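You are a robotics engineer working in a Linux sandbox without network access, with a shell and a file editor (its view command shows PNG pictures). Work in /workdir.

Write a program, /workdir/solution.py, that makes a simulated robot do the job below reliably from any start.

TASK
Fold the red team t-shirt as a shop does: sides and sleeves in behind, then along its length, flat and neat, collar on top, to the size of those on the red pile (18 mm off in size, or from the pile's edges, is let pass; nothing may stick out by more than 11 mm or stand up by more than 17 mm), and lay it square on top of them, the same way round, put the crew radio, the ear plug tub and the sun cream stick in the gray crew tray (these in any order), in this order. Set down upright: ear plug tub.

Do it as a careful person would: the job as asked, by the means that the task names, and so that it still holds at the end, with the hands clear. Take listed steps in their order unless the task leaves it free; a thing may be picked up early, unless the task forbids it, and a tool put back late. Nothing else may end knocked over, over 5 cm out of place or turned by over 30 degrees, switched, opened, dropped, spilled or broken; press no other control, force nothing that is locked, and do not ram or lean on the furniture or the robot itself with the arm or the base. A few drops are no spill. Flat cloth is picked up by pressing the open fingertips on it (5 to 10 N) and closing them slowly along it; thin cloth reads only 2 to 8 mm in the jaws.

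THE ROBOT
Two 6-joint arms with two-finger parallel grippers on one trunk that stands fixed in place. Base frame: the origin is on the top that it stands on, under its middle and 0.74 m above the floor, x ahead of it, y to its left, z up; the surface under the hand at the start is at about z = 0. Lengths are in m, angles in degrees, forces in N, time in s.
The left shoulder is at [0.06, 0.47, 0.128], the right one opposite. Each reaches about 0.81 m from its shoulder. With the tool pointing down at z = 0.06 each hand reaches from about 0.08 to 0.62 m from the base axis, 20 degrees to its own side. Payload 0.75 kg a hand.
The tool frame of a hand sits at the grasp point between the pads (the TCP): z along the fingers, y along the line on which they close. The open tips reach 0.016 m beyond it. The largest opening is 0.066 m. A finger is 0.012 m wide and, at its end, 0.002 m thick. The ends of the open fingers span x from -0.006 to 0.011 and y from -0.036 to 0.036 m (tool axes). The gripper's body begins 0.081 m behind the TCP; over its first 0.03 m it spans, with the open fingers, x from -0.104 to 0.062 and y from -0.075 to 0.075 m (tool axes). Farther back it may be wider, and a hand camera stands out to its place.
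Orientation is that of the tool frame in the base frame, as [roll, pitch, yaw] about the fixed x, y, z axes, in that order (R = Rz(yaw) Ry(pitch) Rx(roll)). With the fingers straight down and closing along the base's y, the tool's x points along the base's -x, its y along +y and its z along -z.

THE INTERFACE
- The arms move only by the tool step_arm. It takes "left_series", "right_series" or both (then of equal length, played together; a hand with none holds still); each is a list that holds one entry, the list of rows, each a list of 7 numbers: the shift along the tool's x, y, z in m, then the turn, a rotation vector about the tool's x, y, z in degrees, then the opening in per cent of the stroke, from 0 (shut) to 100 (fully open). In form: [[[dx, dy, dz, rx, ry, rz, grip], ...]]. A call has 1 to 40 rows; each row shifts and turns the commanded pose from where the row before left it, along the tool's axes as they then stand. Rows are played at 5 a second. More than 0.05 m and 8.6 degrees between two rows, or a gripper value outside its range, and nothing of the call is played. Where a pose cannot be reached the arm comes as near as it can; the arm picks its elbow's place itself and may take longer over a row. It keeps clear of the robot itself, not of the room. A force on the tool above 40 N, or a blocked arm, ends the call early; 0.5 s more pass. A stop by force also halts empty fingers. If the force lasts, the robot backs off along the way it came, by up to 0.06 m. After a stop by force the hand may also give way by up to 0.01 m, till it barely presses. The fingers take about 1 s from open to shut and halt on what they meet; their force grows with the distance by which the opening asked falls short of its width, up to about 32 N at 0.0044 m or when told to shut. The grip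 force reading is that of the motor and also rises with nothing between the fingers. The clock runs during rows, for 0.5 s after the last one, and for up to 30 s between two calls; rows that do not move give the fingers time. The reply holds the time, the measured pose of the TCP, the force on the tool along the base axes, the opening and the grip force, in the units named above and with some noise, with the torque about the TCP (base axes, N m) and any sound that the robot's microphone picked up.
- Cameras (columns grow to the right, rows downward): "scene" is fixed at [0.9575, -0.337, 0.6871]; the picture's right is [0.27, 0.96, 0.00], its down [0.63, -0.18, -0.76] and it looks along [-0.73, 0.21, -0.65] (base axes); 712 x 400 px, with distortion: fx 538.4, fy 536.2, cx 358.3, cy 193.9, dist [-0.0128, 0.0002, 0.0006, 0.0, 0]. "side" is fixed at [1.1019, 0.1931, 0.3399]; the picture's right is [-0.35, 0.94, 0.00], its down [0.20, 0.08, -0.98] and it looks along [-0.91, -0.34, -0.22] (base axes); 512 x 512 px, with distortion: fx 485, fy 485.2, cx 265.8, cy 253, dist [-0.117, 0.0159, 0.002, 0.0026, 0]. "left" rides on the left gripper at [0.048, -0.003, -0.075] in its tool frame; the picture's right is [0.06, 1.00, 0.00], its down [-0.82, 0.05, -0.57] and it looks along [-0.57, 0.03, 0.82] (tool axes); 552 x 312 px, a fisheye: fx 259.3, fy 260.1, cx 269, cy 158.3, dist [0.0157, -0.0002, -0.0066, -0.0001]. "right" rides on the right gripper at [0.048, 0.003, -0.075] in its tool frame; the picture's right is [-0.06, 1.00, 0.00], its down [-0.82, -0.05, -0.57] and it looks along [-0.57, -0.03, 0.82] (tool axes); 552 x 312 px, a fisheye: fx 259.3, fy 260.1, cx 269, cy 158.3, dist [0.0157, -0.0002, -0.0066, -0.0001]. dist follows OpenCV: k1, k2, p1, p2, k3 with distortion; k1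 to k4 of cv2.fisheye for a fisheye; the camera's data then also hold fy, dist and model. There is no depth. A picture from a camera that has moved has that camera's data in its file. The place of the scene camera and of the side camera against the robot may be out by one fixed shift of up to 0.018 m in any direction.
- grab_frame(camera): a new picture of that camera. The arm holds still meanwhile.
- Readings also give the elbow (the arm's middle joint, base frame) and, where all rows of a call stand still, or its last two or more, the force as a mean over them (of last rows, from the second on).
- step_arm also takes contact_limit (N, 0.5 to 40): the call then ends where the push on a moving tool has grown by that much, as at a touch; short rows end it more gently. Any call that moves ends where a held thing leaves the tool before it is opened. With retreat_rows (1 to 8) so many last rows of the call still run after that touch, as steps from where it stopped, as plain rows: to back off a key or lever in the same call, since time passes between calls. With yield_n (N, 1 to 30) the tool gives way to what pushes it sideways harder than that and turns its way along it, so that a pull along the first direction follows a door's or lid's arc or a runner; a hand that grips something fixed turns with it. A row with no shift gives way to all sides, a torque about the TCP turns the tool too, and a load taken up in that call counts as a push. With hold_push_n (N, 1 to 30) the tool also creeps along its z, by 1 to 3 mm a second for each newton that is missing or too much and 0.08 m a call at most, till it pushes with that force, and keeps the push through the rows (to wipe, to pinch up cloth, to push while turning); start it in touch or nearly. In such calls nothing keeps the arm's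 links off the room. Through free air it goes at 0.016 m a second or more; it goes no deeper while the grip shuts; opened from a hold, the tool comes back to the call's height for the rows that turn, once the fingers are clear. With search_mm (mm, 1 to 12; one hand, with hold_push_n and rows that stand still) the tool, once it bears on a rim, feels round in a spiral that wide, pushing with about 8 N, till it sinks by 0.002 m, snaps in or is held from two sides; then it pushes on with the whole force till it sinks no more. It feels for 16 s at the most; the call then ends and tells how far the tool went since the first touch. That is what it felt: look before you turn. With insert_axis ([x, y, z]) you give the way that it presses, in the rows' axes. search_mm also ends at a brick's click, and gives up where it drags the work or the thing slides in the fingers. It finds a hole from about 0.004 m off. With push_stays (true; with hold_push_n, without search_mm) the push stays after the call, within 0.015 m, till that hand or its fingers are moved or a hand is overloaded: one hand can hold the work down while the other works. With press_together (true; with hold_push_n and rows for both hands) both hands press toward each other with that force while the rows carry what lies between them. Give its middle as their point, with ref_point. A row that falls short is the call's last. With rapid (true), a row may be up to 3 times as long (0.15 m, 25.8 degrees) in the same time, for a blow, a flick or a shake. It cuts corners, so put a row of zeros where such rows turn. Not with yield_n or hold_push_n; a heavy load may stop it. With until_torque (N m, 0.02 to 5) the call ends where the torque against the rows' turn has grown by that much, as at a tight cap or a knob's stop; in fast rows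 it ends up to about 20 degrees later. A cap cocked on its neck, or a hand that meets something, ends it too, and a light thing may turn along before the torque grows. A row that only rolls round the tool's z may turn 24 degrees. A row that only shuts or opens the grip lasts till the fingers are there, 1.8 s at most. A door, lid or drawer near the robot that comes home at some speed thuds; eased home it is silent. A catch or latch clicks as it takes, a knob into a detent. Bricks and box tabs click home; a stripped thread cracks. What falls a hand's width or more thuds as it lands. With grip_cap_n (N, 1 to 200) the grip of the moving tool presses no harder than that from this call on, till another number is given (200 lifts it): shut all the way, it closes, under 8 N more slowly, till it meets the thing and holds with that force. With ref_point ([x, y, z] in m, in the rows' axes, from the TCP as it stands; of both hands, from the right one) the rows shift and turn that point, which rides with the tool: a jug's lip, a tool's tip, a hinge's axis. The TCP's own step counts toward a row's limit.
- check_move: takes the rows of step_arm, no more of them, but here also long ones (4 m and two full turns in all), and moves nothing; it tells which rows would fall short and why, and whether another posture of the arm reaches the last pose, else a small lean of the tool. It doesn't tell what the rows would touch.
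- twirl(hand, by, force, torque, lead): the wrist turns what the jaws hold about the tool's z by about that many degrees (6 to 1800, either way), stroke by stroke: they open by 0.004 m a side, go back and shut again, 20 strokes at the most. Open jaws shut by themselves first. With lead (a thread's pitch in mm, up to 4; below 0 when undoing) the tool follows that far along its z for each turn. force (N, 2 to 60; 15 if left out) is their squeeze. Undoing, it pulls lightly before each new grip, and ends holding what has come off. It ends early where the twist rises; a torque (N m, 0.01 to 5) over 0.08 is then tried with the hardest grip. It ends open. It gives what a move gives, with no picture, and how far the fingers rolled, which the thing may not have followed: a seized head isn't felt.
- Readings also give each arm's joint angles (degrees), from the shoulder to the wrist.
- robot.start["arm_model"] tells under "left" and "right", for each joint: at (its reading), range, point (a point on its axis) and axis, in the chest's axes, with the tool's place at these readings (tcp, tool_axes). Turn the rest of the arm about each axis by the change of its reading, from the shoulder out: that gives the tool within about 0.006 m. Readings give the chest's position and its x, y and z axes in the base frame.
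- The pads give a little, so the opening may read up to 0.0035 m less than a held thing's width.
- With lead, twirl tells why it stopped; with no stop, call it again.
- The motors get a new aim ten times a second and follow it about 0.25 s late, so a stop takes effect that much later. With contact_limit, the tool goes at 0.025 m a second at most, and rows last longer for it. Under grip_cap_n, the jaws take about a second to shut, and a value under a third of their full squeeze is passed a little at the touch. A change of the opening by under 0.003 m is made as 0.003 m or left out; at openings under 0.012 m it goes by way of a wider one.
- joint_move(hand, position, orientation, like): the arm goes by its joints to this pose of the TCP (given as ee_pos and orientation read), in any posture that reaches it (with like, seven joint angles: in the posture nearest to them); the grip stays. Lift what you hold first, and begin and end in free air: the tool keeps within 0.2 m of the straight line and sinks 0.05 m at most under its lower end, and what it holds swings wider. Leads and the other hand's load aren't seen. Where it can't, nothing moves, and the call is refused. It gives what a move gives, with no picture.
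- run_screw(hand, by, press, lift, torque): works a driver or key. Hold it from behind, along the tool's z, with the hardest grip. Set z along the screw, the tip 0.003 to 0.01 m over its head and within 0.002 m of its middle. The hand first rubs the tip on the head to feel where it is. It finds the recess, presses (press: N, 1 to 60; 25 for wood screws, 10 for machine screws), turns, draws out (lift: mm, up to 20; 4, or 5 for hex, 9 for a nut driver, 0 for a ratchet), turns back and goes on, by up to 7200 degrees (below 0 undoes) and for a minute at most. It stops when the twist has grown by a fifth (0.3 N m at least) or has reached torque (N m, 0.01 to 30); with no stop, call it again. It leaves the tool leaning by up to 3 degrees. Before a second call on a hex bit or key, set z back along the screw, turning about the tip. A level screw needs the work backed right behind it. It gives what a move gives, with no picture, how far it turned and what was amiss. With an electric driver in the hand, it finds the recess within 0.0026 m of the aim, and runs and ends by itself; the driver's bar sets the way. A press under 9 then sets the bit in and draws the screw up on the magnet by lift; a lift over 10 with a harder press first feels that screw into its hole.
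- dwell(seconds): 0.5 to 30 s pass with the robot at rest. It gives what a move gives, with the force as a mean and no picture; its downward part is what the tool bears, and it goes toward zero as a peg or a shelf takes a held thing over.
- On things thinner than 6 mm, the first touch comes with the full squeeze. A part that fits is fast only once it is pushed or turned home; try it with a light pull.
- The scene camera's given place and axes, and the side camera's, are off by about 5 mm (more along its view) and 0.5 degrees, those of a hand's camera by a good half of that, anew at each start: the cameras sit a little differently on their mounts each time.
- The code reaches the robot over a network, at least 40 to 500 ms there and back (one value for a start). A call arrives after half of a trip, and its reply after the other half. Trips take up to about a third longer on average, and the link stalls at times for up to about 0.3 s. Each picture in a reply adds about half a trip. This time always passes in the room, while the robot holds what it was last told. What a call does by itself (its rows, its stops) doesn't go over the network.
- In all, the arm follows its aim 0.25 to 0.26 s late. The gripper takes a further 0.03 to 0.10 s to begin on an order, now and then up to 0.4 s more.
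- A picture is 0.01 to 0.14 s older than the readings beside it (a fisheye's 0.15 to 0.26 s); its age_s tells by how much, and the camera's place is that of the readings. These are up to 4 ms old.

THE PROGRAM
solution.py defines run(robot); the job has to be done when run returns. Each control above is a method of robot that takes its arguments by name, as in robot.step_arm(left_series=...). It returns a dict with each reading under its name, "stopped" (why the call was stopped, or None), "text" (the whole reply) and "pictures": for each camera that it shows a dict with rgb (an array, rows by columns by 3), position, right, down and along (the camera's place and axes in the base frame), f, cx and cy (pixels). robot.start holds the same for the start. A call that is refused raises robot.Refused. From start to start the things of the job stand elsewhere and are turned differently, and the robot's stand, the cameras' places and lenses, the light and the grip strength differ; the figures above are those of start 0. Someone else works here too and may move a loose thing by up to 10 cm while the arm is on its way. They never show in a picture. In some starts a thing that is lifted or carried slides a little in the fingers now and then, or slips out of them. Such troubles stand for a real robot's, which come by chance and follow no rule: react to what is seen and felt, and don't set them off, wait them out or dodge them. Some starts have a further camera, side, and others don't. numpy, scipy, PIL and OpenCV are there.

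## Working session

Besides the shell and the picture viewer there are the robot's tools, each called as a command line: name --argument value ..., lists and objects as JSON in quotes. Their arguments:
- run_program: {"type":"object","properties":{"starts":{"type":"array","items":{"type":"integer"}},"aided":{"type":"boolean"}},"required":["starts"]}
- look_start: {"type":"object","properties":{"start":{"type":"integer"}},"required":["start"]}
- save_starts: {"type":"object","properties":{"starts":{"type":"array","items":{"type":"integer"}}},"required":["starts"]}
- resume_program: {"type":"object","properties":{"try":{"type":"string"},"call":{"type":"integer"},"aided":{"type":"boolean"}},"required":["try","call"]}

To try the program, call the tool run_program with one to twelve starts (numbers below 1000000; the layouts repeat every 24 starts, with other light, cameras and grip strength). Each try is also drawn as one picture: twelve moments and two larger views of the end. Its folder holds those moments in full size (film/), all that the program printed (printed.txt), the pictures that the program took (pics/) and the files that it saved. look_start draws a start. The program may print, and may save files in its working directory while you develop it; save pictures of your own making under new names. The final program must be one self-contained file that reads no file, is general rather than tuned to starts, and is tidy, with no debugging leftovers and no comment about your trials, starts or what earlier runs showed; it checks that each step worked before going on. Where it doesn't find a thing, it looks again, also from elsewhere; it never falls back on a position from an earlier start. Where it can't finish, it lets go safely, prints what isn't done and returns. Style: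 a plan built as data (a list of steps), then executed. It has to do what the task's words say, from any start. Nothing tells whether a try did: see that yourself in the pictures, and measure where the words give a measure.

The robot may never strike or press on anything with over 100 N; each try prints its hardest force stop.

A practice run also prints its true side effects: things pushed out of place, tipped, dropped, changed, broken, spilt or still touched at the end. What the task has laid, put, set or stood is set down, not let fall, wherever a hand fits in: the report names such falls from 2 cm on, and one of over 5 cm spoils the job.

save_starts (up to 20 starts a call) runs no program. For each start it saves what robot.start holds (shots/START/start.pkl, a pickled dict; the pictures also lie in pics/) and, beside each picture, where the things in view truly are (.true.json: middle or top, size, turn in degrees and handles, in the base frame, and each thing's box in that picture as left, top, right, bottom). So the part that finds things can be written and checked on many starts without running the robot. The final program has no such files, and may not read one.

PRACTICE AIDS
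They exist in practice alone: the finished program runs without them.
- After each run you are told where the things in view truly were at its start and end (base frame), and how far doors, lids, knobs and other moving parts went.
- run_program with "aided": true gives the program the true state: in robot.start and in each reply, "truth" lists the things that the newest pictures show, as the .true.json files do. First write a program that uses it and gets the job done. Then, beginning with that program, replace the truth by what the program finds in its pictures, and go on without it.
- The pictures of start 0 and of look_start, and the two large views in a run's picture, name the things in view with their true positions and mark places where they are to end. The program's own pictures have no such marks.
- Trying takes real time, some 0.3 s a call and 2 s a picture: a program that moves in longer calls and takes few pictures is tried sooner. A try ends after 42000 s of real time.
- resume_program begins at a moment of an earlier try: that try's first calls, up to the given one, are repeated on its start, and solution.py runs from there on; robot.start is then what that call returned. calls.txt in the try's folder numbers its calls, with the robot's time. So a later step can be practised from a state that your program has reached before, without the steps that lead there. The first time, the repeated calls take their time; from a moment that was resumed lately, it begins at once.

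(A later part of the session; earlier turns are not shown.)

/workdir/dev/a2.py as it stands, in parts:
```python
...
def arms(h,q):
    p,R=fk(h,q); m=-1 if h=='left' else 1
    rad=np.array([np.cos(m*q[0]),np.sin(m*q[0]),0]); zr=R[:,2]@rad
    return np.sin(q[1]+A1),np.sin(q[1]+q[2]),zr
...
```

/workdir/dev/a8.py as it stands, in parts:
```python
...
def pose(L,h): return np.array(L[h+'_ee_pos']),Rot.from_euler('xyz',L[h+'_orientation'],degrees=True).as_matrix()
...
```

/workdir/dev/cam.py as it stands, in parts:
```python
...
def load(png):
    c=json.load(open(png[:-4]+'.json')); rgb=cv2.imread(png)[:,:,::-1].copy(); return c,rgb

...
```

```bash
cd /workdir; mkdir -p src; cat > src/00_head.py <<'EOF'
"""Fold the team t-shirt, lay it on the pile and put the crew's things in the tray."""
from collections import namedtuple
from dataclasses import dataclass

import cv2
import numpy as np
from scipy import ndimage
from scipy.spatial.transform import Rotation

HANDS = ("left", "right")
UP = np.array([0.0, 0.0, 1.0])


class Failed(Exception):
    """A step did not work."""


EOF
cat > src/10_geometry.py <<'EOF'
# ---------------------------------------------------------------- geometry

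def turn(vector):
    """Rotation matrix of a rotation vector in degrees."""
    return cv2.Rodrigues(np.radians(np.asarray(vector, float)))[0]


def turn_of(matrix):
    """Rotation vector in degrees of a rotation matrix."""
    return Rotation.from_matrix(matrix).as_rotvec(degrees=True)


def heading(yaw):
    """Level unit vector that points yaw degrees to the left of straight ahead."""
    return np.array([np.cos(np.radians(yaw)), np.sin(np.radians(yaw)), 0.0])


def unit(vector):
    return vector / (np.linalg.norm(vector, axis=-1, keepdims=True) + 1e-12)


def tool_axes(yaw=0.0, lean=0.0, roll=0.0):
    """Fingers down and the camera facing yaw; the tips lean ahead of it and roll to its left."""
    return turn(UP * yaw) @ turn([roll, 0, 0]) @ turn([0, -lean, 0]) @ np.diag([-1.0, 1.0, -1.0])


@dataclass
class Frame:
    """A place and a direction on the table: u runs along yaw, v to its left."""
    x: float
    y: float
    yaw: float

    def at(self, u, v, z=0.0):
        return np.array([self.x, self.y, z]) + u * heading(self.yaw) + v * heading(self.yaw + 90)

    def to_table(self, points):
        return np.asarray(points) @ turn(UP * self.yaw)[:2, :2].T + [self.x, self.y]

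    def to_own(self, points):
        return (np.asarray(points)[..., :2] - [self.x, self.y]) @ turn(UP * self.yaw)[:2, :2]


def nearest_side(points, polygon):
    """For each point the index of the polygon's nearest side and the distance to it."""
    sides = np.roll(polygon, -1, 0) - polygon
    offsets = points[:, None] - polygon[None]
    along = np.clip((offsets * sides).sum(-1) / (sides ** 2).sum(-1), 0, 1)
    distances = np.linalg.norm(offsets - along[..., None] * sides, axis=-1)
    return distances.argmin(1), distances.min(1)


def robust_fit(residuals_for, start, spread, scales):
    """Gauss-Newton fit with a Cauchy loss, held to start by a prior of the given spread.

    residuals_for(x) pairs up the data at x and returns the residual function for these pairs.
    """
    x, spread = np.array(start, float), np.asarray(spread, float)
    for scale in scales:
        residuals = residuals_for(x)
        r = residuals(x)
        jacobian = np.stack([(residuals(x + step) - r) * 1e3 for step in np.diag(spread * 1e-3)], 1)
        weighted = jacobian.T / (1 + (r / scale) ** 2) / max(scale, 1.0) ** 2
        x -= spread * np.linalg.solve(weighted @ jacobian + np.eye(len(x)), weighted @ r + (x - start) / spread)
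    return x, residuals_for(x)(x)


EOF
cat > src/20_arm.py <<'EOF'
# ---------------------------------------------------------------- arms

UPPER_ARM, ELBOW_OFFSET, FOREARM, HAND = 0.306, 11.31, 0.300, 0.200
TIP = 0.016                     # fingertips beyond the TCP
STROKE = 0.066
WRIST_REACH = 0.590             # from the shoulder, short of a stretched arm
ROW_TIME, ROW_SHIFT, ROW_TURN, ROWS_PER_CALL = 0.2, 0.049, 8.4, 40

# Where a hand is to be: the point between the fingertips, the tool's axes, the opening.
Pose = namedtuple("Pose", "tip axes opening", defaults=(None, None, None))


class Arm:
    """One arm: its kinematics, the errors of its readings, and the sag and friction of its joints."""

    # Joint offsets (degrees), shift of the base, shift and turn of the camera on its mount.
    ERROR_SPREAD = np.array([0.7, 0.4, 0.5, 2, 2, 4, 0.005, 0.002, 0.002, 0.002, 0.002, 0.002, 0.3, 0.3, 0.3])

    def __init__(self, name):
        self.name = name
        self.side = 1 if name == "left" else -1
        self.shoulder = np.array([0.06, 0.47 * self.side, 0.128])
        self.errors = np.zeros(len(self.ERROR_SPREAD))
        self.aim = None             # the TCP pose that the robot was last told
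        self.pose = None            # the true pose that this aim is meant to give
        self.trend = np.zeros(6)    # the way in which each joint last moved, -1 to 1

    def forward(self, q):
        """TCP and tool axes for joint angles in degrees."""
        waist = turn(UP * q[0])
        forearm = waist @ turn([0, q[1] + q[2], 0])
        axes = forearm @ turn(UP * q[3]) @ turn([0, q[4], 0]) @ turn(UP * q[5])
        upper = waist @ turn([0, q[1] + ELBOW_OFFSET, 0])
        return self.shoulder + UPPER_ARM * upper[:, 2] + FOREARM * forearm[:, 2] + HAND * axes[:, 2], axes

    def inverse(self, tcp, axes):
        wrist = tcp - HAND * axes[:, 2] - self.shoulder
        bend = np.arccos(np.clip((wrist @ wrist - UPPER_ARM ** 2 - FOREARM ** 2) / (2 * UPPER_ARM * FOREARM), -1, 1))
        upper = (np.arctan2(np.hypot(*wrist[:2]), wrist[2])
                 - np.arctan2(FOREARM * np.sin(bend), UPPER_ARM + FOREARM * np.cos(bend)))
        waist, upper, bend = np.degrees([np.arctan2(wrist[1], wrist[0]), upper, bend])
        m = (turn(UP * waist) @ turn([0, upper + bend, 0])).T @ axes
        wrist_angles = np.arctan2(m[1, 2], m[0, 2]), np.arccos(np.clip(m[2, 2], -1, 1)), np.arctan2(m[2, 1], -m[2, 0])
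        return np.array([waist, upper - ELBOW_OFFSET, bend + ELBOW_OFFSET, *np.degrees(wrist_angles)])

    def read(self, reply):
        """TCP and tool axes as the motors tell them."""
        return (np.array(reply[self.name + "_ee_pos"]),
                Rotation.from_euler("xyz", reply[self.name + "_orientation"], degrees=True).as_matrix())

    def true_tcp(self, q, errors=None):
        errors = self.errors if errors is None else errors
        tcp, axes = self.forward(q + errors[:6])
        return tcp + errors[6:9], axes

    def true_pose(self, reply):
        tcp, axes = self.true_tcp(self.inverse(*self.read(reply)))
        return Pose(tcp + TIP * axes[:, 2], axes, reply[self.name + "_width"])

    def joints_for(self, pose):
        return self.inverse(pose.tip - TIP * pose.axes[:, 2] - self.errors[6:9], pose.axes) - self.errors[:6]

    def stretch(self, tip, axes):
        return np.linalg.norm(tip - (TIP + HAND) * axes[:, 2] - self.errors[6:9] - self.shoulder)

    def within_reach(self, pose):
        """The pose, tilted about the fingertips just as far as it takes to reach it."""
        axes, outward = pose.axes, unit(pose.tip - self.shoulder)
        for _ in range(360):
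            if self.stretch(pose.tip, axes) <= WRIST_REACH:
                return pose._replace(axes=axes)
            axes = turn(0.25 * unit(np.cross(axes[:, 2], outward))) @ axes
        raise Failed(f"the {self.name} hand cannot reach {np.round(pose.tip, 2)}")

    def aim_for(self, q):
        """The TCP pose to command so that the joints come to rest at q despite sag and friction."""
        upper, forearm = np.sin(np.radians([q[1] + ELBOW_OFFSET, q[1] + q[2]]))
        direction = self.forward(q)[1][:, 2]
        ahead, aside = direction @ heading(q[0]), direction @ heading(q[0] + 90)
        sag = np.array([0, 0.16 + 0.8 * upper + 0.63 * forearm + 0.18 * ahead, 0.28 * forearm + 0.2 * ahead,
                        -0.45 * aside * forearm, 0, 0])
        friction = np.array([0.07, 0.12 + 0.5 * abs(sag[1]), 0.28 + 0.3 * abs(sag[2]), 0.13, 0.18, 0.14])
        return self.forward(q - sag + friction * self.trend)

    def row_to(self, pose):
        """The step_arm row that leads to pose; the arm's state is carried on to it."""
        q = self.joints_for(pose)
        self.trend = np.clip(self.trend + (q - self.joints_for(self.pose)) / 0.1, -1, 1)
        tcp, axes = self.aim_for(q)
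        shift, rotation = self.aim[1].T @ (tcp - self.aim[0]), turn_of(self.aim[1].T @ axes)
        shift *= min(1.0, ROW_SHIFT / (np.linalg.norm(shift) + 1e-12))
        rotation *= min(1.0, ROW_TURN / (np.linalg.norm(rotation) + 1e-12))
        self.aim, self.pose = (self.aim[0] + self.aim[1] @ shift, self.aim[1] @ turn(rotation)), pose
        return [float(value) for value in (*shift, *rotation, np.clip(100 * pose.opening / STROKE, 0, 100))]


def between(a, b, share):
    return Pose(a.tip + share * (b.tip - a.tip), a.axes @ turn(share * turn_of(a.axes.T @ b.axes)), b.opening)


class Rig:
    """The robot, moved by true fingertip poses in the base frame."""

    def __init__(self, robot):
        self.robot = robot
        self.reply = robot.start
        self.arms = {name: Arm(name) for name in HANDS}
        self.scene_errors = np.zeros(6)
        for arm in self.arms.values():
            self.take_reading_as_aim(arm)

    def take_reading_as_aim(self, arm):
        opening = arm.pose.opening if arm.pose else self.width(arm.name)
        arm.aim, arm.trend = arm.read(self.reply), np.zeros(6)
        arm.pose = arm.true_pose(self.reply)._replace(opening=opening)

    def where(self, hand):
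        return self.arms[hand].true_pose(self.reply)

    def width(self, hand):
        return self.reply[hand + "_width"]

    def jump(self, hand, pose):
        """Go through free air by the joints, which also makes the commanded pose known exactly."""
        arm = self.arms[hand]
        tcp, axes = arm.forward(arm.joints_for(pose))
        angles = Rotation.from_matrix(axes).as_euler("xyz", degrees=True)
        self.reply = self.robot.joint_move(hand=hand, position=tcp.tolist(), orientation=angles.tolist())
        arm.aim, arm.pose, arm.trend = (tcp, axes), pose._replace(opening=arm.pose.opening), np.zeros(6)
        if self.reply["stopped"]:
            self.take_reading_as_aim(arm)
            raise Failed(f"the {hand} arm was stopped: {self.reply['stopped']}")

    def route(self, ways, speed=0.15, turn_speed=35.0, rest=0, start=None):
        """One pose a row for each hand, straight from way point to way point, the hands in step.

        What a way point leaves out stays as it was.
        """
        rows = {hand: [start[hand][-1] if start else self.arms[hand].pose] for hand in ways}
        for points in zip(*ways.values()):
            legs = {hand: (rows[hand][-1], Pose(*(old if new is None else new
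                                                  for old, new in zip(rows[hand][-1], point))))
                    for hand, point in zip(ways, points)}
            seconds = max(max(np.linalg.norm(b.tip - a.tip) / speed,
                              np.linalg.norm(turn_of(a.axes.T @ b.axes)) / turn_speed) for a, b in legs.values())
            count = max(1, int(np.ceil(seconds / ROW_TIME - 0.01)))
            for hand, (a, b) in legs.items():
                rows[hand] += [between(a, b, (i + 1) / count) for i in range(count)]
        return {hand: (start[hand] if start else []) + poses[1:] + poses[-1:] * rest for hand, poses in rows.items()}

    def play(self, rows, **options):
        """Play one pose a row. Returns why the robot stopped, or None."""
        rows = {hand: [self.arms[hand].within_reach(pose) for pose in poses] for hand, poses in rows.items()}
        for first in range(0, len(next(iter(rows.values()))), ROWS_PER_CALL):
            series = {hand + "_series": [[self.arms[hand].row_to(pose) for pose in poses[first:first + ROWS_PER_CALL]]]
                      for hand, poses in rows.items()}
            self.reply = self.robot.step_arm(**series, **options)
            stopped = self.reply["stopped"] or ("out of reach" if "out of reach" in self.reply["text"] else None)
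            if stopped:
                for hand in rows:
                    self.take_reading_as_aim(self.arms[hand])
                return stopped
        return None

    def run(self, rows, **options):
        stopped = self.play(rows, **options)
        if stopped:
            raise Failed(f"the move ended early: {stopped}")

    def move(self, ways, **pace):
        self.run(self.route(ways, **pace))

    def look(self, camera):
        picture = self.robot.grab_frame(camera=camera)["pictures"][camera]
        return View(self, camera, picture)


EOF
cat > src/30_vision.py <<'EOF'
# ---------------------------------------------------------------- pictures

class View:
    """A picture with its camera, whose place is corrected by what is known of the errors."""

    def __init__(self, rig, camera, picture):
        self.rig, self.camera, self.picture = rig, camera, picture
        self.rgb = cv2.GaussianBlur(picture["rgb"].astype(np.float32), (0, 0), 0.8)
        self.given = (np.asarray(picture["position"], float),
                      np.column_stack([picture["right"], picture["down"], picture["along"]]))
        if camera in HANDS:
            arm = rig.arms[camera]
            tcp, axes = arm.read(rig.reply)
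            self.joints = arm.inverse(tcp, axes)
            self.given = axes.T @ (self.given[0] - tcp), axes.T @ self.given[1]
        self.focal = np.array([picture["f"], picture.get("fy", picture["f"])])
        self.centre = np.array([picture["cx"], picture["cy"]])
        self.lens = np.asarray(picture.get("dist", np.zeros(5)), float)
        self.fisheye = picture.get("model") == "fisheye"

    def place(self, errors=None):
        """The camera's true position and axes."""
        position, axes = self.given
        if self.camera not in HANDS:
            errors = self.rig.scene_errors if errors is None else errors
            return position + errors[:3], axes @ turn(errors[3:])
        arm = self.rig.arms[self.camera]
        errors = arm.errors if errors is None else errors
        tcp, tool = arm.true_tcp(self.joints, errors)
        return tcp + tool @ (position + errors[9:12]), tool @ turn(errors[12:15]) @ axes

    def rays(self, pixels):
        """Unit rays through pixels, in the camera's axes."""
        flat = (np.asarray(pixels, float).reshape(-1, 2) - self.centre) / self.focal
        if not len(flat):
            return np.zeros((0, 3))
        if not self.fisheye:
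            flat = cv2.undistortPoints(flat[:, None], np.eye(3), self.lens)[:, 0]
            return unit(np.c_[flat, np.ones(len(flat))])
        angle = radius = np.linalg.norm(flat, axis=1)
        for _ in range(6):
            angle = radius / np.polyval([*self.lens[3::-1], 1], angle ** 2)
        return np.c_[unit(flat) * np.sin(angle)[:, None], np.cos(angle)]

    def pixels(self, points):
        """Pixels of points in the base frame; far outside the picture for those behind the camera."""
        position, axes = self.place()
        own = (np.asarray(points, float) - position) @ axes
        angle = np.arctan2(np.linalg.norm(own[..., :2], axis=-1), own[..., 2])[..., None]
        if self.fisheye:
            flat = unit(own[..., :2]) * angle * np.polyval([*self.lens[3::-1], 1], angle ** 2)
        else:
            k1, k2, p1, p2, k3 = self.lens
            a, b = np.moveaxis(own[..., :2] / np.maximum(own[..., 2:], 1e-3), -1, 0)
            r2 = a * a + b * b
            gain = np.polyval([k3, k2, k1, 1], r2)
            flat = np.stack([a * gain + 2 * p1 * a * b + p2 * (r2 + 2 * a * a),
                             b * gain + 2 * p2 * a * b + p1 * (r2 + 2 * b * b)], -1)
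        return np.where(angle < (1.3 if self.fisheye else 0.85), flat * self.focal + self.centre, -1e4)

    def on_level(self, rays, z, errors=None):
        """Where rays meet the level z."""
        position, axes = self.place(errors)
        rays = rays @ axes.T
        return position[:2] + rays[:, :2] * ((z - position[2]) / np.minimum(rays[:, 2], -0.02))[:, None]

    def sample(self, image, points):
        """Values of an image of this view at points of the base frame; 0 outside it."""
        pixels = self.pixels(points).astype(np.float32)
        return cv2.remap(image.astype(np.float32), pixels[..., 0], pixels[..., 1], cv2.INTER_LINEAR)

    def red(self):
        r, g, b = np.moveaxis(self.rgb, -1, 0)
        return ndimage.binary_opening((r - g > 0.2 * (r + g + 20)) & (r > 35) & (g - b < 0.25 * (r - g)))

    def pale(self):
        return (self.rgb.min(-1) > 75) & (self.rgb.min(-1) > 0.75 * self.rgb.max(-1))

    def cloth_edge(self):
        """Pixels, to a fraction, where red cloth ends against the pale table."""
        mask = ndimage.binary_fill_holes(self.red())
        contours = cv2.findContours(mask.astype(np.uint8), cv2.RETR_EXTERNAL, cv2.CHAIN_APPROX_NONE)[0]
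        pixels = np.vstack([np.zeros((0, 2), int)] + [c[:, 0] for c in contours if len(c) > 60])
        slope = np.gradient(cv2.GaussianBlur(mask.astype(np.float32), (0, 0), 2.0))
        outward = -unit(np.stack(slope[::-1], -1)[pixels[:, 1], pixels[:, 0]])
        steps = np.arange(-5, 6.01, 0.25)
        across = pixels[:, None] + steps[:, None] * outward[:, None]
        green = ndimage.map_coordinates(self.rgb[..., 1], [across[..., 1], across[..., 0]], order=1)
        inside, outside = green[:, :8], green[:, -10:]
        clear = ((outside.mean(1) > np.maximum(70, 1.7 * inside.mean(1))) & (inside.min(1) > 0)
                 & (outside.min(1) > 0.8 * outside.mean(1)))
        rise = np.gradient(green, axis=1)
        rise = np.maximum(rise - 0.5 * rise.max(1, keepdims=True), 0)
        return (pixels + outward * ((rise * steps).sum(1) / (rise.sum(1) + 1e-9))[:, None])[clear]


def table_grid(x_range, y_range, step, z):
    x, y = np.meshgrid(np.arange(*x_range, step), np.arange(*y_range, step), indexing="ij")
    return np.stack([x, y, np.full_like(x, z)], -1)


EOF
cat > src/40_calibrate.py <<'EOF'
# ---------------------------------------------------------------- the open shirt, and calibration on it

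# The shirt's pattern: u from the collar's tips to the hem, v across; one half, then mirrored.
HALF_PATTERN = np.array([(0.0175, 0), (0.0155, 0.0241), (0.0088, 0.0469), (0, 0.0573), (0.0125, 0.0705),
                         (0.0503, 0.1688), (0.1198, 0.2854), (0.2239, 0.2199), (0.2067, 0.182), (0.5036, 0.182)])
PATTERN = np.vstack([HALF_PATTERN, (HALF_PATTERN * [1, -1])[:0:-1]])
SHIRT_LENGTH, SHIRT_HALF_WIDTH = HALF_PATTERN[-1]
CLOTH_Z = 0.003

# Looks at the open shirt for the left hand, mirrored for the right: u, v, height, yaw, lean, roll.
CALIBRATION_LOOKS = [(0.10, 0.14, 0.22, 0, -15, 0), (0.16, 0.20, 0.13, 35, 0, 0), (0.05, 0.06, 0.08, 0, 0, 0),
                     (0.16, 0.16, 0.12, -40, 0, 22), (0.26, 0.20, 0.17, -85, 0, 0), (0.36, 0.22, 0.10, -110, 10, 0),
                     (0.38, 0.16, 0.09, -20, 15, -20), (0.30, 0.14, 0.18, 10, 5, 0)]


def rest_pose(hand):
    return Pose(np.array([0.24, 0.36 if hand == "left" else -0.36, 0.24]), tool_axes(), STROKE)


def match_open_shirt(views):
    """The rough place of the open shirt, and the share of its pattern that is seen to be red."""
    step, corner = 0.005, np.array([-0.1, -0.7])
    grid = table_grid((corner[0], 0.9), (corner[1], 0.7), step, CLOTH_Z)
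    evidence = np.clip(sum(view.sample(view.red() * 1.0 - view.pale(), grid) for view in views), -1, 1)
    best = (-np.inf, None)
    for yaw in range(-30, 31, 3):
        outline = Frame(0.15, 0.42, yaw).to_table(PATTERN) / step
        inside = cv2.fillPoly(np.zeros((155, 168), np.uint8), [np.round(outline[:, ::-1]).astype(np.int32)], 1)
        template = 2.0 * inside - cv2.dilate(inside, np.ones((9, 9), np.uint8))
        scores = cv2.matchTemplate(evidence, template.astype(np.float32), cv2.TM_CCORR) / np.abs(template).sum()
        place = corner + step * np.array(np.unravel_index(scores.argmax(), scores.shape)) + [0.15, 0.42]
        best = max(best, (scores.max(), Frame(*place, yaw)), key=lambda pair: pair[0])
    return best[1], best[0]


def calibrate(rig, views, shirt):
    """Fit the shirt's place and the errors of both arms and the scene camera to the shirt's outline."""
    count = len(Arm.ERROR_SPREAD)
    share = {"left": slice(3, 3 + count), "right": slice(3 + count, 3 + 2 * count), "scene": slice(3 + 2 * count, None)}
    edges = [(view, view.rays(view.cloth_edge()[::4])) for view in views]

    def residuals_for(x):
        pairs = []
        for view, rays in edges:
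            errors = x[share[view.camera]]
            own = Frame(*x[:3]).to_own(view.on_level(rays, CLOTH_Z, errors))
            side, distance = nearest_side(own, PATTERN)
            keep = (distance < 0.04) & (rays @ view.place(errors)[1][2] < -0.35)
            pairs.append((view, rays[keep], side[keep]))

        def residuals(x):
            corners = np.c_[Frame(*x[:3]).to_table(PATTERN), np.full(len(PATTERN), CLOTH_Z)]
            out = []
            for view, rays, side in pairs:
                position, axes = view.place(x[share[view.camera]])
                planes = unit(np.cross(corners - position, np.roll(corners, -1, 0) - position)) @ axes
                out.append((rays * planes[side]).sum(1) * view.focal[0])
            return np.concatenate(out)
        return residuals

    spread = np.r_[0.05, 0.05, 5, Arm.ERROR_SPREAD, Arm.ERROR_SPREAD, [0.012] * 3, [0.5] * 3]
    start = np.r_[shirt.x, shirt.y, shirt.yaw, np.zeros(len(spread) - 3)]
    x, misfit = robust_fit(residuals_for, start, spread, [16, 16, 12, 8, 8, 6, 4, 4, 3, 2, 2, 1.5, 1, 1, 0.7, 0.7, 0.7])
    if len(misfit) < 400 or np.median(np.abs(misfit)) > 0.8:
        raise Failed("the shirt's outline does not fit the pictures")
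    rig.scene_errors = x[share["scene"]]
    for arm in rig.arms.values():
        joints = arm.joints_for(arm.pose)
        arm.errors = x[share[arm.name]]
        tcp, axes = arm.true_tcp(joints)
        arm.pose = Pose(tcp + TIP * axes[:, 2], axes, arm.pose.opening)
    return Frame(*x[:3]), misfit


def find_open_shirt(rig):
    views = [rig.look("scene")]
    for hand, arm in rig.arms.items():
        rig.move({hand: [Pose(np.array([0.20, 0.18 * arm.side, 0.24]), tool_axes(-20 * arm.side, -10), STROKE)]}, rest=2)
        views.append(rig.look(hand))
        rig.move({hand: [rest_pose(hand)]})
    shirt, score = match_open_shirt(views)
    if score < 0.5:
        raise Failed("the open shirt is not to be seen")
    for hand, arm in rig.arms.items():
        for u, v, z, yaw, lean, roll in CALIBRATION_LOOKS:
            axes = tool_axes(shirt.yaw + yaw * arm.side, lean, roll * arm.side)
            rig.move({hand: [Pose(shirt.at(u, v * arm.side, z), axes)]}, rest=2)
            views.append(rig.look(hand))
        rig.move({hand: [rest_pose(hand)]})
    return calibrate(rig, views, shirt) + (views, shirt, score)


EOF
cat > dev/dbg.py <<'EOF'
import pickle, json, time
np.set_printoptions(linewidth=200, suppress=True, precision=4)
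T0 = time.time()
def say(rig, tag, hands=HANDS):
    for h in hands:
        w = rig.where(h); a = rig.arms[h]; L = rig.reply
        print(f"{tag:9s} t={L['time_s']:.1f} rt={time.time()-T0:.0f} {h[0]} tip={np.round(w.tip*1e3,1)} err={np.round((w.tip-a.pose.tip)*1e3,1)} rerr={np.round(turn_of(w.axes@a.pose.axes.T),1)} F={L[h+'_ft_force']} w={L[h+'_width']} g={L[h+'_grip_force']}")
def dump_views(views, name):
    out = []
    for v in views:
        p, A = v.place(); c = dict(v.picture); c['position'] = p; c['right'], c['down'], c['along'] = A.T; c['name'] = v.camera; out.append(c)
    pickle.dump(out, open(name + '.pkl', 'wb'))
def state(rig, **more):
    d = dict(scene=rig.scene_errors.tolist(), **more)
    for h, a in rig.arms.items():
        d[h] = dict(errors=a.errors.tolist(), aim=[x.tolist() for x in a.aim], pose=[a.pose.tip.tolist(), a.pose.axes.tolist(), a.pose.opening], trend=a.trend.tolist())
    return d
def restore(rig, d):
    rig.scene_errors = np.array(d['scene'])
    for h, a in rig.arms.items():
        e = d[h]; a.errors = np.array(e['errors']); a.aim = tuple(np.array(x) for x in e['aim']); a.pose = Pose(np.array(e['pose'][0]), np.array(e['pose'][1]), e['pose'][2]); a.trend = np.array(e['trend'])
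class Counted:
    """counts calls so that checkpoints can name their call number"""
    def __init__(s, robot, n=0): s._r = robot; s.n = n; s.start = robot.start; s.Refused = robot.Refused; s.truth = robot.start.get('truth')
    def __getattr__(s, name):
        f = getattr(s._r, name)
        def g(*a, **k):
            s.n += 1; r = f(*a, **k)
            if r.get('truth'): s.truth = r['truth']
            return r
        return g
def checkpoint(rig, tag, **more):
    json.dump(state(rig, call=rig.robot.n, **more), open(f'ck_{tag}.json', 'w')); print('checkpoint', tag, 'call', rig.robot.n)
def true_shirt(rig):
    return [t for t in rig.robot.truth or [] if t['name'] == 'red team t-shirt']
EOF
cat > dev/e5.py <<'EOF'
def run(robot):
    rig = Rig(Counted(robot))
    for h in HANDS:
        rig.jump(h, rest_pose(h)); say(rig, 'jump', [h])
    t = time.time()
    shirt, misfit, views, rough, score = find_open_shirt(rig)
    print(rough, score, shirt, len(misfit), np.median(np.abs(misfit)), time.time() - t)
    for a in rig.arms.values(): print(a.name, np.round(a.errors[:6], 1), np.round(a.errors[6:12] * 1e3, 1), np.round(a.errors[12:], 2))
    print(rig.scene_errors)
    dump_views(views, 'cal')
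    checkpoint(rig, 'cal', shirt=[shirt.x, shirt.y, shirt.yaw])
    for h, a in rig.arms.items():
        for u, v, z, lean in ((0.47, 0.1075, 0.1, 35), (0.47, 0.1075, 0.03, 35), (0.47, 0.0, 0.1, 45), (0.47, 0.12, 0.03, 35), (0.3, 0, 0.1, 0), (0.055, -0.05, 0.03, 0), (0.07, 0.05, 0.2, 0), (0.055, -0.05, 0.03, 0)):
            rig.move({h: [Pose(shirt.at(u, v * a.side, z), tool_axes(0, lean))]}); say(rig, 'go', [h])
        rig.move({h: [rest_pose(h)]})
EOF
cat > dev/b.sh <<'EOF'
#!/bin/bash
# b.sh exp.py [checkpoint.json]
cd /workdir
cat src/[0-8]*.py dev/dbg.py > solution.py
if [ -n "$2" ]; then echo "CK = json.loads('''$(cat $2)''')" >> solution.py; python3 -c "import json;print('resume at call',json.load(open('$2'))['call'])"; fi
cat $1 >> solution.py; python3 -m py_compile solution.py; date
EOF
chmod +x dev/b.sh; dev/b.sh dev/e5.py
```

```text
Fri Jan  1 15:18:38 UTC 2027
```

run_program --starts '[15,2]' --aided true

```text
start 15: the program ran to its end; ended at 116 s after 61 calls; force stops 0; side effects: none; picture: runs/008_start15/film.png
truly, at the start (base frame, m): red team t-shirt middle [0.371, 0.05, 0.002], its own corners (two of the hem, then the upper outer ends) [[0.631, -0.132, 0.002], [0.631, 0.232, 0.003], [0.244, 0.324, 0.003], [0.244, -0.224, 0.003]], the middle of its top edge [0.147, 0.05, 0.002], 100% lying open; crew radio middle [0.566, -0.198, 0.015], turned 71.0 degrees; gray crew tray top [0.385, -0.35, 0.004], turned 90.0 degrees; ear plug tub middle [0.586, -0.372, 0.023], turned 115.0 degrees; sun cream stick middle [0.516, -0.395, 0.035], turned 90.0 degrees; folded team t-shirt middle [0.414, 0.472, 0.031], turned 95.0 degrees; folded team t-shirt middle [0.414, 0.466, 0.01], turned 92.0 degrees; gray crew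 tray middle [0.385, -0.35, 0.015], turned 90.0 degrees
truly, at the end (base frame, m): red team t-shirt middle [0.371, 0.05, 0.002], its own corners (two of the hem, then the upper outer ends) [[0.631, -0.132, 0.002], [0.631, 0.232, 0.003], [0.244, 0.324, 0.003], [0.244, -0.224, 0.003]], the middle of its top edge [0.147, 0.05, 0.002], 100% lying open; crew radio middle [0.566, -0.198, 0.015], turned 71.0 degrees; gray crew tray top [0.385, -0.35, 0.004], turned 90.0 degrees; ear plug tub middle [0.586, -0.372, 0.023], turned 115.0 degrees; sun cream stick middle [0.516, -0.395, 0.035], turned 90.0 degrees; gray crew tray middle [0.385, -0.35, 0.015], turned 90.0 degrees; folded team t-shirt middle [0.414, 0.472, 0.031], turned 95.0 degrees; folded team t-shirt middle [0.414, 0.466, 0.01], turned 92.0 degrees
99999999), y=np.float64(0.04500000000000004), yaw=0) 0.8427966321037207 Frame(x=np.float64(0.13481963430691418), y=np.float64(0.04938171806422597), yaw=np.float64(-0.3339443991842031)) 2482 0.18923419253014784 55.895870208740234
left [ 0.3 -0.2 -0.2 -1.6 -2.2  0.6] [-1.5 -0.7 -3.2  2.5  0.7 -3.9] [-0.1  -0.21 -0.03]
right [ 0.5  0.2 -0.  -2.5 -0.9 -2.1] [-1.4  0.6  0.9 -2.7  0.9 -0.3] [ 0.05  0.22 -0.03]
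[ 0.0162  0.0013 -0.0069  0.3133  0.2095  0.4736]
checkpoint cal call 43
go        t=75.0 rt=61 l tip=[604.9 154.3 101.2] err=[-0.5  0.2  1.2] rerr=[0.  0.3 0.2] F=[-5.9, 6.5, -0.7] w=0.0659 g=0.0
go        t=76.4 rt=62 l tip=[604.6 154.1  32.9] err=[-0.9 -0.1  2.9] rerr=[-0.1  0.1  0.1] F=[1.3, -1.2, 2.8] w=0.0659 g=0.0
go        t=78.2 rt=63 l tip=[603.6  45.2 100.4] err=[-1.2 -1.4  0.4] rerr=[-0.1  0.1 -0.2] F=[-9.6, 11.2, -0.4] w=0.0659 g=0.1
go        t=80.0 rt=64 l tip=[606.  167.3  28.5] err=[ 0.5  0.6 -1.5] rerr=[ 0.2 -0.   0.3] F=[9.6, -8.0, -2.7] w=0.0659 g=0.0
go        t=82.4 rt=65 l tip=[433.4  48.  102.6] err=[-1.4  0.3  2.6] rerr=[ 0.2 -0.2 -0.2] F=[-8.2, 10.9, -2.5] w=0.0659 g=0.1
go        t=85.0 rt=67 l tip=[188.3  -4.   33.6] err=[-1.2 -3.1  3.6] rerr=[-0.3 -0.  -0.2] F=[1.4, -3.2, 1.7] w=0.0659 g=0.0
go        t=87.2 rt=68 l tip=[203.3 100.  198.1] err=[-1.8  1.  -1.9] rerr=[-0.2 -0.1  0. ] F=[0.6, -0.7, -4.0] w=0.0659 g=0.0
go        t=89.3 rt=70 l tip=[188.9  -0.1  32.5] err=[-0.6  0.8  2.5] rerr=[0.1 0.1 0.4] F=[-1.2, 8.0, -0.1] w=0.0659 g=0.1
go        t=97.4 rt=75 r tip=[603.2 -62.3 100.1] err=[-0.9 -1.4  0.1] rerr=[-0.1  0.2 -0.1] F=[-11.4, -10.4, -1.9] w=0.0659 g=0.2
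go        t=98.8 rt=76 r tip=[603.7 -61.7  32. ] err=[-0.5 -0.8  2. ] rerr=[-0.1  0.1  0. ] F=[-2.5, -1.9, 2.6] w=0.0659 g=0.1
go        t=100.6 rt=77 r tip=[603.1  46.3 101.1] err=[-1.8 -0.3  1.1] rerr=[0.2 0.2 0.1] F=[1.7, 1.3, 1.9] w=0.0659 g=0.1
go        t=102.4 rt=78 r tip=[605.8 -74.   31.1] err=[ 1.7 -0.6  1.1] rerr=[-0.2  0.  -0.2] F=[-11.4, -10.8, 0.4] w=0.0659 g=0.0
go        t=104.8 rt=79 r tip=[434.2  46.2 102.7] err=[-0.6 -1.5  2.7] rerr=[-0.1 -0.3  0.2] F=[7.0, 9.5, -0.8] w=0.0659 g=0.1
go        t=107.4 rt=81 r tip=[188.2  98.5  29.2] err=[-2.  -0.6 -0.8] rerr=[0.1 0.1 0.3] F=[0.7, 2.6, 2.7] w=0.0659 g=0.0
go        t=109.7 rt=83 r tip=[205.5  -1.  200.7] err=[1.  0.1 0.7] rerr=[-0.1  0.2 -0.3] F=[1.0, 2.0, -3.4] w=0.0659 g=0.0
go        t=112.0 rt=84 r tip=[190.1  98.9  32.6] err=[-0.  -0.2  2.6] rerr=[0.3 0.  0.1] F=[-1.1, -2.0, 0.2] w=0.0659 g=0.0

start 2: the program ran to its end; ended at 100 s after 61 calls; force stops 0; side effects: none; picture: runs/008_start2/film.png
truly, at the start (base frame, m): red team t-shirt middle [0.321, 0.0, 0.002], its own corners (two of the hem, then the upper outer ends) [[0.581, -0.182, 0.002], [0.581, 0.182, 0.003], [0.194, 0.274, 0.003], [0.194, -0.274, 0.003]], the middle of its top edge [0.097, 0.0, 0.002], 100% lying open; crew radio middle [0.384, -0.236, 0.015], turned 80.0 degrees; gray crew tray top [0.335, -0.4, 0.004], turned 90.0 degrees; ear plug tub middle [0.477, -0.397, 0.023], turned 66.0 degrees; sun cream stick middle [0.53, -0.316, 0.035], turned 85.0 degrees; folded team t-shirt middle [0.406, 0.4, 0.031], turned 89.0 degrees; folded team t-shirt middle [0.409, 0.398, 0.01], turned 87.0 degrees; gray crew tray middle [0.335, -0.4, 0.015], turned 90.0 degrees
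truly, at the end (base frame, m): red team t-shirt middle [0.321, 0.0, 0.002], its own corners (two of the hem, then the upper outer ends) [[0.581, -0.182, 0.002], [0.581, 0.182, 0.003], [0.194, 0.274, 0.003], [0.194, -0.274, 0.003]], the middle of its top edge [0.097, 0.0, 0.002], 100% lying open; crew radio middle [0.384, -0.236, 0.015], turned 80.0 degrees; gray crew tray top [0.335, -0.4, 0.004], turned 90.0 degrees; ear plug tub middle [0.477, -0.397, 0.023], turned 66.0 degrees; sun cream stick middle [0.53, -0.316, 0.035], turned 85.0 degrees; gray crew tray middle [0.335, -0.4, 0.015], turned 90.0 degrees; folded team t-shirt middle [0.406, 0.4, 0.031], turned 89.0 degrees; folded team t-shirt middle [0.409, 0.398, 0.01], turned 87.0 degrees
oat64(0.010000000000000009), yaw=-3) 0.8160169935957652 Frame(x=np.float64(0.08175001793394923), y=np.float64(-0.0002563233431275413), yaw=np.float64(0.09956587697255592)) 2434 0.20065205719501134 48.93440055847168
left [ 0.1 -0.1 -0.4 -0.3  0.5 -2. ] [ 0.1 -1.2 -1.6 -1.1 -0.  -1.5] [ 0.24  0.25 -0.02]
right [ 0.2 -0.1  0.1 -0.3 -1.5 -3.4] [-0.8  1.5  0.   1.  -1.7 -3.9] [-0.01 -0.15  0.02]
[ 0.004  -0.0089  0.0085  0.085   0.2717 -0.4601]
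checkpoint cal call 43
go        t=62.8 rt=53 l tip=[550.3 110.1 100.6] err=[-1.3  2.   0.6] rerr=[-0.3  0.1  0. ] F=[-6.5, 6.2, 0.0] w=0.0659 g=0.1
go        t=64.0 rt=54 l tip=[551.1 109.   32.1] err=[-0.4  1.   2.1] rerr=[-0.2  0.   0.4] F=[1.0, -0.4, 2.4] w=0.0659 g=0.1
go        t=65.6 rt=55 l tip=[550.4  -1.  102.1] err=[-1.4 -1.5  2.1] rerr=[-0.2 -0.2 -0.1] F=[-8.2, 11.8, -0.5] w=0.0659 g=0.0
go        t=67.2 rt=56 l tip=[551.8 121.6  29.9] err=[ 0.3  1.  -0.1] rerr=[ 0.1 -0.1  0.2] F=[7.7, -7.6, -2.1] w=0.0659 g=0.0
go        t=69.4 rt=58 l tip=[379.6  -0.8 102.8] err=[-2.2 -1.1  2.8] rerr=[-0.2 -0.3 -0. ] F=[-6.4, 10.0, -2.9] w=0.0659 g=0.0
go        t=71.8 rt=59 l tip=[134.8 -49.1  29.3] err=[-2.   1.1 -0.7] rerr=[ 0.2  0.2 -0.2] F=[-0.1, 4.4, 1.9] w=0.0659 g=0.0
go        t=73.8 rt=61 l tip=[150.1  48.6 200.6] err=[-1.6 -1.2  0.6] rerr=[-0.2  0.  -0.2] F=[0.2, -1.0, -3.4] w=0.0659 g=0.0
go        t=75.7 rt=62 l tip=[136.1 -48.2  31.6] err=[-0.7  1.9  1.6] rerr=[-0. -0. -0.] F=[-0.8, 7.9, 0.3] w=0.0659 g=0.0
go        t=83.0 rt=66 r tip=[ 552.1 -108.3  101.5] err=[ 0.1 -1.4  1.5] rerr=[ 0.2  0.1 -0.1] F=[-6.2, -5.5, -0.3] w=0.0659 g=0.2
go        t=84.2 rt=67 r tip=[ 552.7 -107.8   31.8] err=[ 0.7 -0.9  1.8] rerr=[ 0.2  0.2 -0.4] F=[0.7, 0.6, 2.5] w=0.0659 g=0.0
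go        t=85.8 rt=68 r tip=[551.3   1.2 101.8] err=[-0.5  0.6  1.8] rerr=[ 0.1 -0.  -0.1] F=[-8.1, -11.2, -0.2] w=0.0659 g=0.0
go        t=87.3 rt=69 r tip=[ 553.2 -119.7   30.3] err=[ 1.3 -0.2  0.3] rerr=[-0.3 -0.2 -0.2] F=[7.9, 8.4, -3.2] w=0.0659 g=0.0
go        t=89.5 rt=71 r tip=[382.    1.1 104.8] err=[0.2 0.8 4.8] rerr=[ 0.3 -0.4  0.1] F=[-3.0, -4.8, -1.9] w=0.0659 g=0.0
go        t=91.8 rt=73 r tip=[134.4  50.7  30.5] err=[-2.3  0.9  0.5] rerr=[-0.  -0.1  0.3] F=[0.4, -0.5, 2.8] w=0.0659 g=0.0
go        t=93.8 rt=74 r tip=[150.8 -49.3 200.2] err=[-1.1  0.9  0.2] rerr=[-0.1  0.1  0.1] F=[0.4, 1.9, -3.5] w=0.0659 g=0.2
go        t=95.8 rt=75 r tip=[136.8  48.6  32.3] err=[ 0.2 -1.2  2.3] rerr=[-0.   0.   0.1] F=[-1.7, -7.9, -0.1] w=0.0659 g=0.2
```

```bash
cd /workdir && ls -la . src dev runs | head -100
```

```text
.:
total 72
drwxr-xr-x 10 agent agent  4096 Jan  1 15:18 .
drwxr-xr-x 22 root  root   4096 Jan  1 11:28 ..
drwxr-xr-x  2 agent agent  4096 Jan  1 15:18 __pycache__
drwxr-xr-x  2 agent agent  4096 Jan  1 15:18 dev
drwxr-xr-x  2 agent agent  4096 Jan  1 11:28 pics
drwxr-xr-x 12 agent agent  4096 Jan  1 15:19 runs
drwxr-xr-x 26 agent agent  4096 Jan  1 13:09 shots
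-rw-r--r--  1 agent agent 25267 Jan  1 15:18 solution.py
drwxr-xr-x  2 agent agent  4096 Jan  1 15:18 src
drwxr-xr-x  3 agent agent  4096 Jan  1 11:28 start0
drwxr-xr-x  2 agent agent  4096 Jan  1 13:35 view

dev:
total 664
drwxr-xr-x  2 agent agent   4096 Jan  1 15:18 .
drwxr-xr-x 10 agent agent   4096 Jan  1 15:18 ..
-rw-r--r--  1 agent agent    639 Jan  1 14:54 a1.py
-rw-r--r--  1 agent agent   2042 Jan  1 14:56 a2.py
-rw-r--r--  1 agent agent 586748 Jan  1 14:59 a3.pkl
-rw-r--r--  1 agent agent   1967 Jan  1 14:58 a3.py
-rw-r--r--  1 agent agent   2453 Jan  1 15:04 a4.py
-rw-r--r--  1 agent agent   1062 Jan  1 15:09 a5.py
-rw-r--r--  1 agent agent   2482 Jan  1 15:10 a6.py
-rw-r--r--  1 agent agent   2491 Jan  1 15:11 a7.py
-rw-r--r--  1 agent agent   3241 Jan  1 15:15 a8.py
-rwxr-xr-x  1 agent agent    322 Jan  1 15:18 b.sh
-rw-r--r--  1 agent agent   4120 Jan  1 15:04 cam.py
-rw-r--r--  1 agent agent   2028 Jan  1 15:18 dbg.py
-rw-r--r--  1 agent agent   1285 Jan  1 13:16 e1.py
-rw-r--r--  1 agent agent   3317 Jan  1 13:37 e2.py
-rw-r--r--  1 agent agent    590 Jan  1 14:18 e3.py
-rw-r--r--  1 agent agent   1605 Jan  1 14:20 e4.py
-rw-r--r--  1 agent agent    943 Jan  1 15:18 e5.py
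-rw-r--r--  1 agent agent   1137 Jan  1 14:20 kin.py
-rw-r--r--  1 agent agent   3771 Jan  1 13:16 lib0.py
-rw-r--r--  1 agent agent    804 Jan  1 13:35 mont.py

runs:
total 48
drwxr-xr-x 12 agent agent 4096 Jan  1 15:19 .
drwxr-xr-x 10 agent agent 4096 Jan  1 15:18 ..
drwxr-xr-x  3 agent agent 4096 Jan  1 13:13 003_start19
drwxr-xr-x  4 agent agent 4096 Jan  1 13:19 004_start19
drwxr-xr-x  4 agent agent 4096 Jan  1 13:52 005_start15
drwxr-xr-x  4 agent agent 4096 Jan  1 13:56 005_start6
drwxr-xr-x  4 agent agent 4096 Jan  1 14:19 006_start15
drwxr-xr-x  4 agent agent 4096 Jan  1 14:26 007_start10
drwxr-xr-x  4 agent agent 4096 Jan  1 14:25 007_start15
drwxr-xr-x  4 agent agent 4096 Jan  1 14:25 007_start2
drwxr-xr-x  4 agent agent 4096 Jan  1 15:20 008_start15
drwxr-xr-x  4 agent agent 4096 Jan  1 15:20 008_start2

src:
total 44
drwxr-xr-x  2 agent agent 4096 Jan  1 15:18 .
drwxr-xr-x 10 agent agent 4096 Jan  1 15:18 ..
-rw-r--r--  1 agent agent  376 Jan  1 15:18 00_head.py
-rw-r--r--  1 agent agent 2557 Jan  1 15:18 10_geometry.py
-rw-r--r--  1 agent agent 9119 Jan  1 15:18 20_arm.py
-rw-r--r--  1 agent agent 5339 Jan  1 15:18 30_vision.py
-rw-r--r--  1 agent agent 4905 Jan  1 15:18 40_calibrate.py
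```

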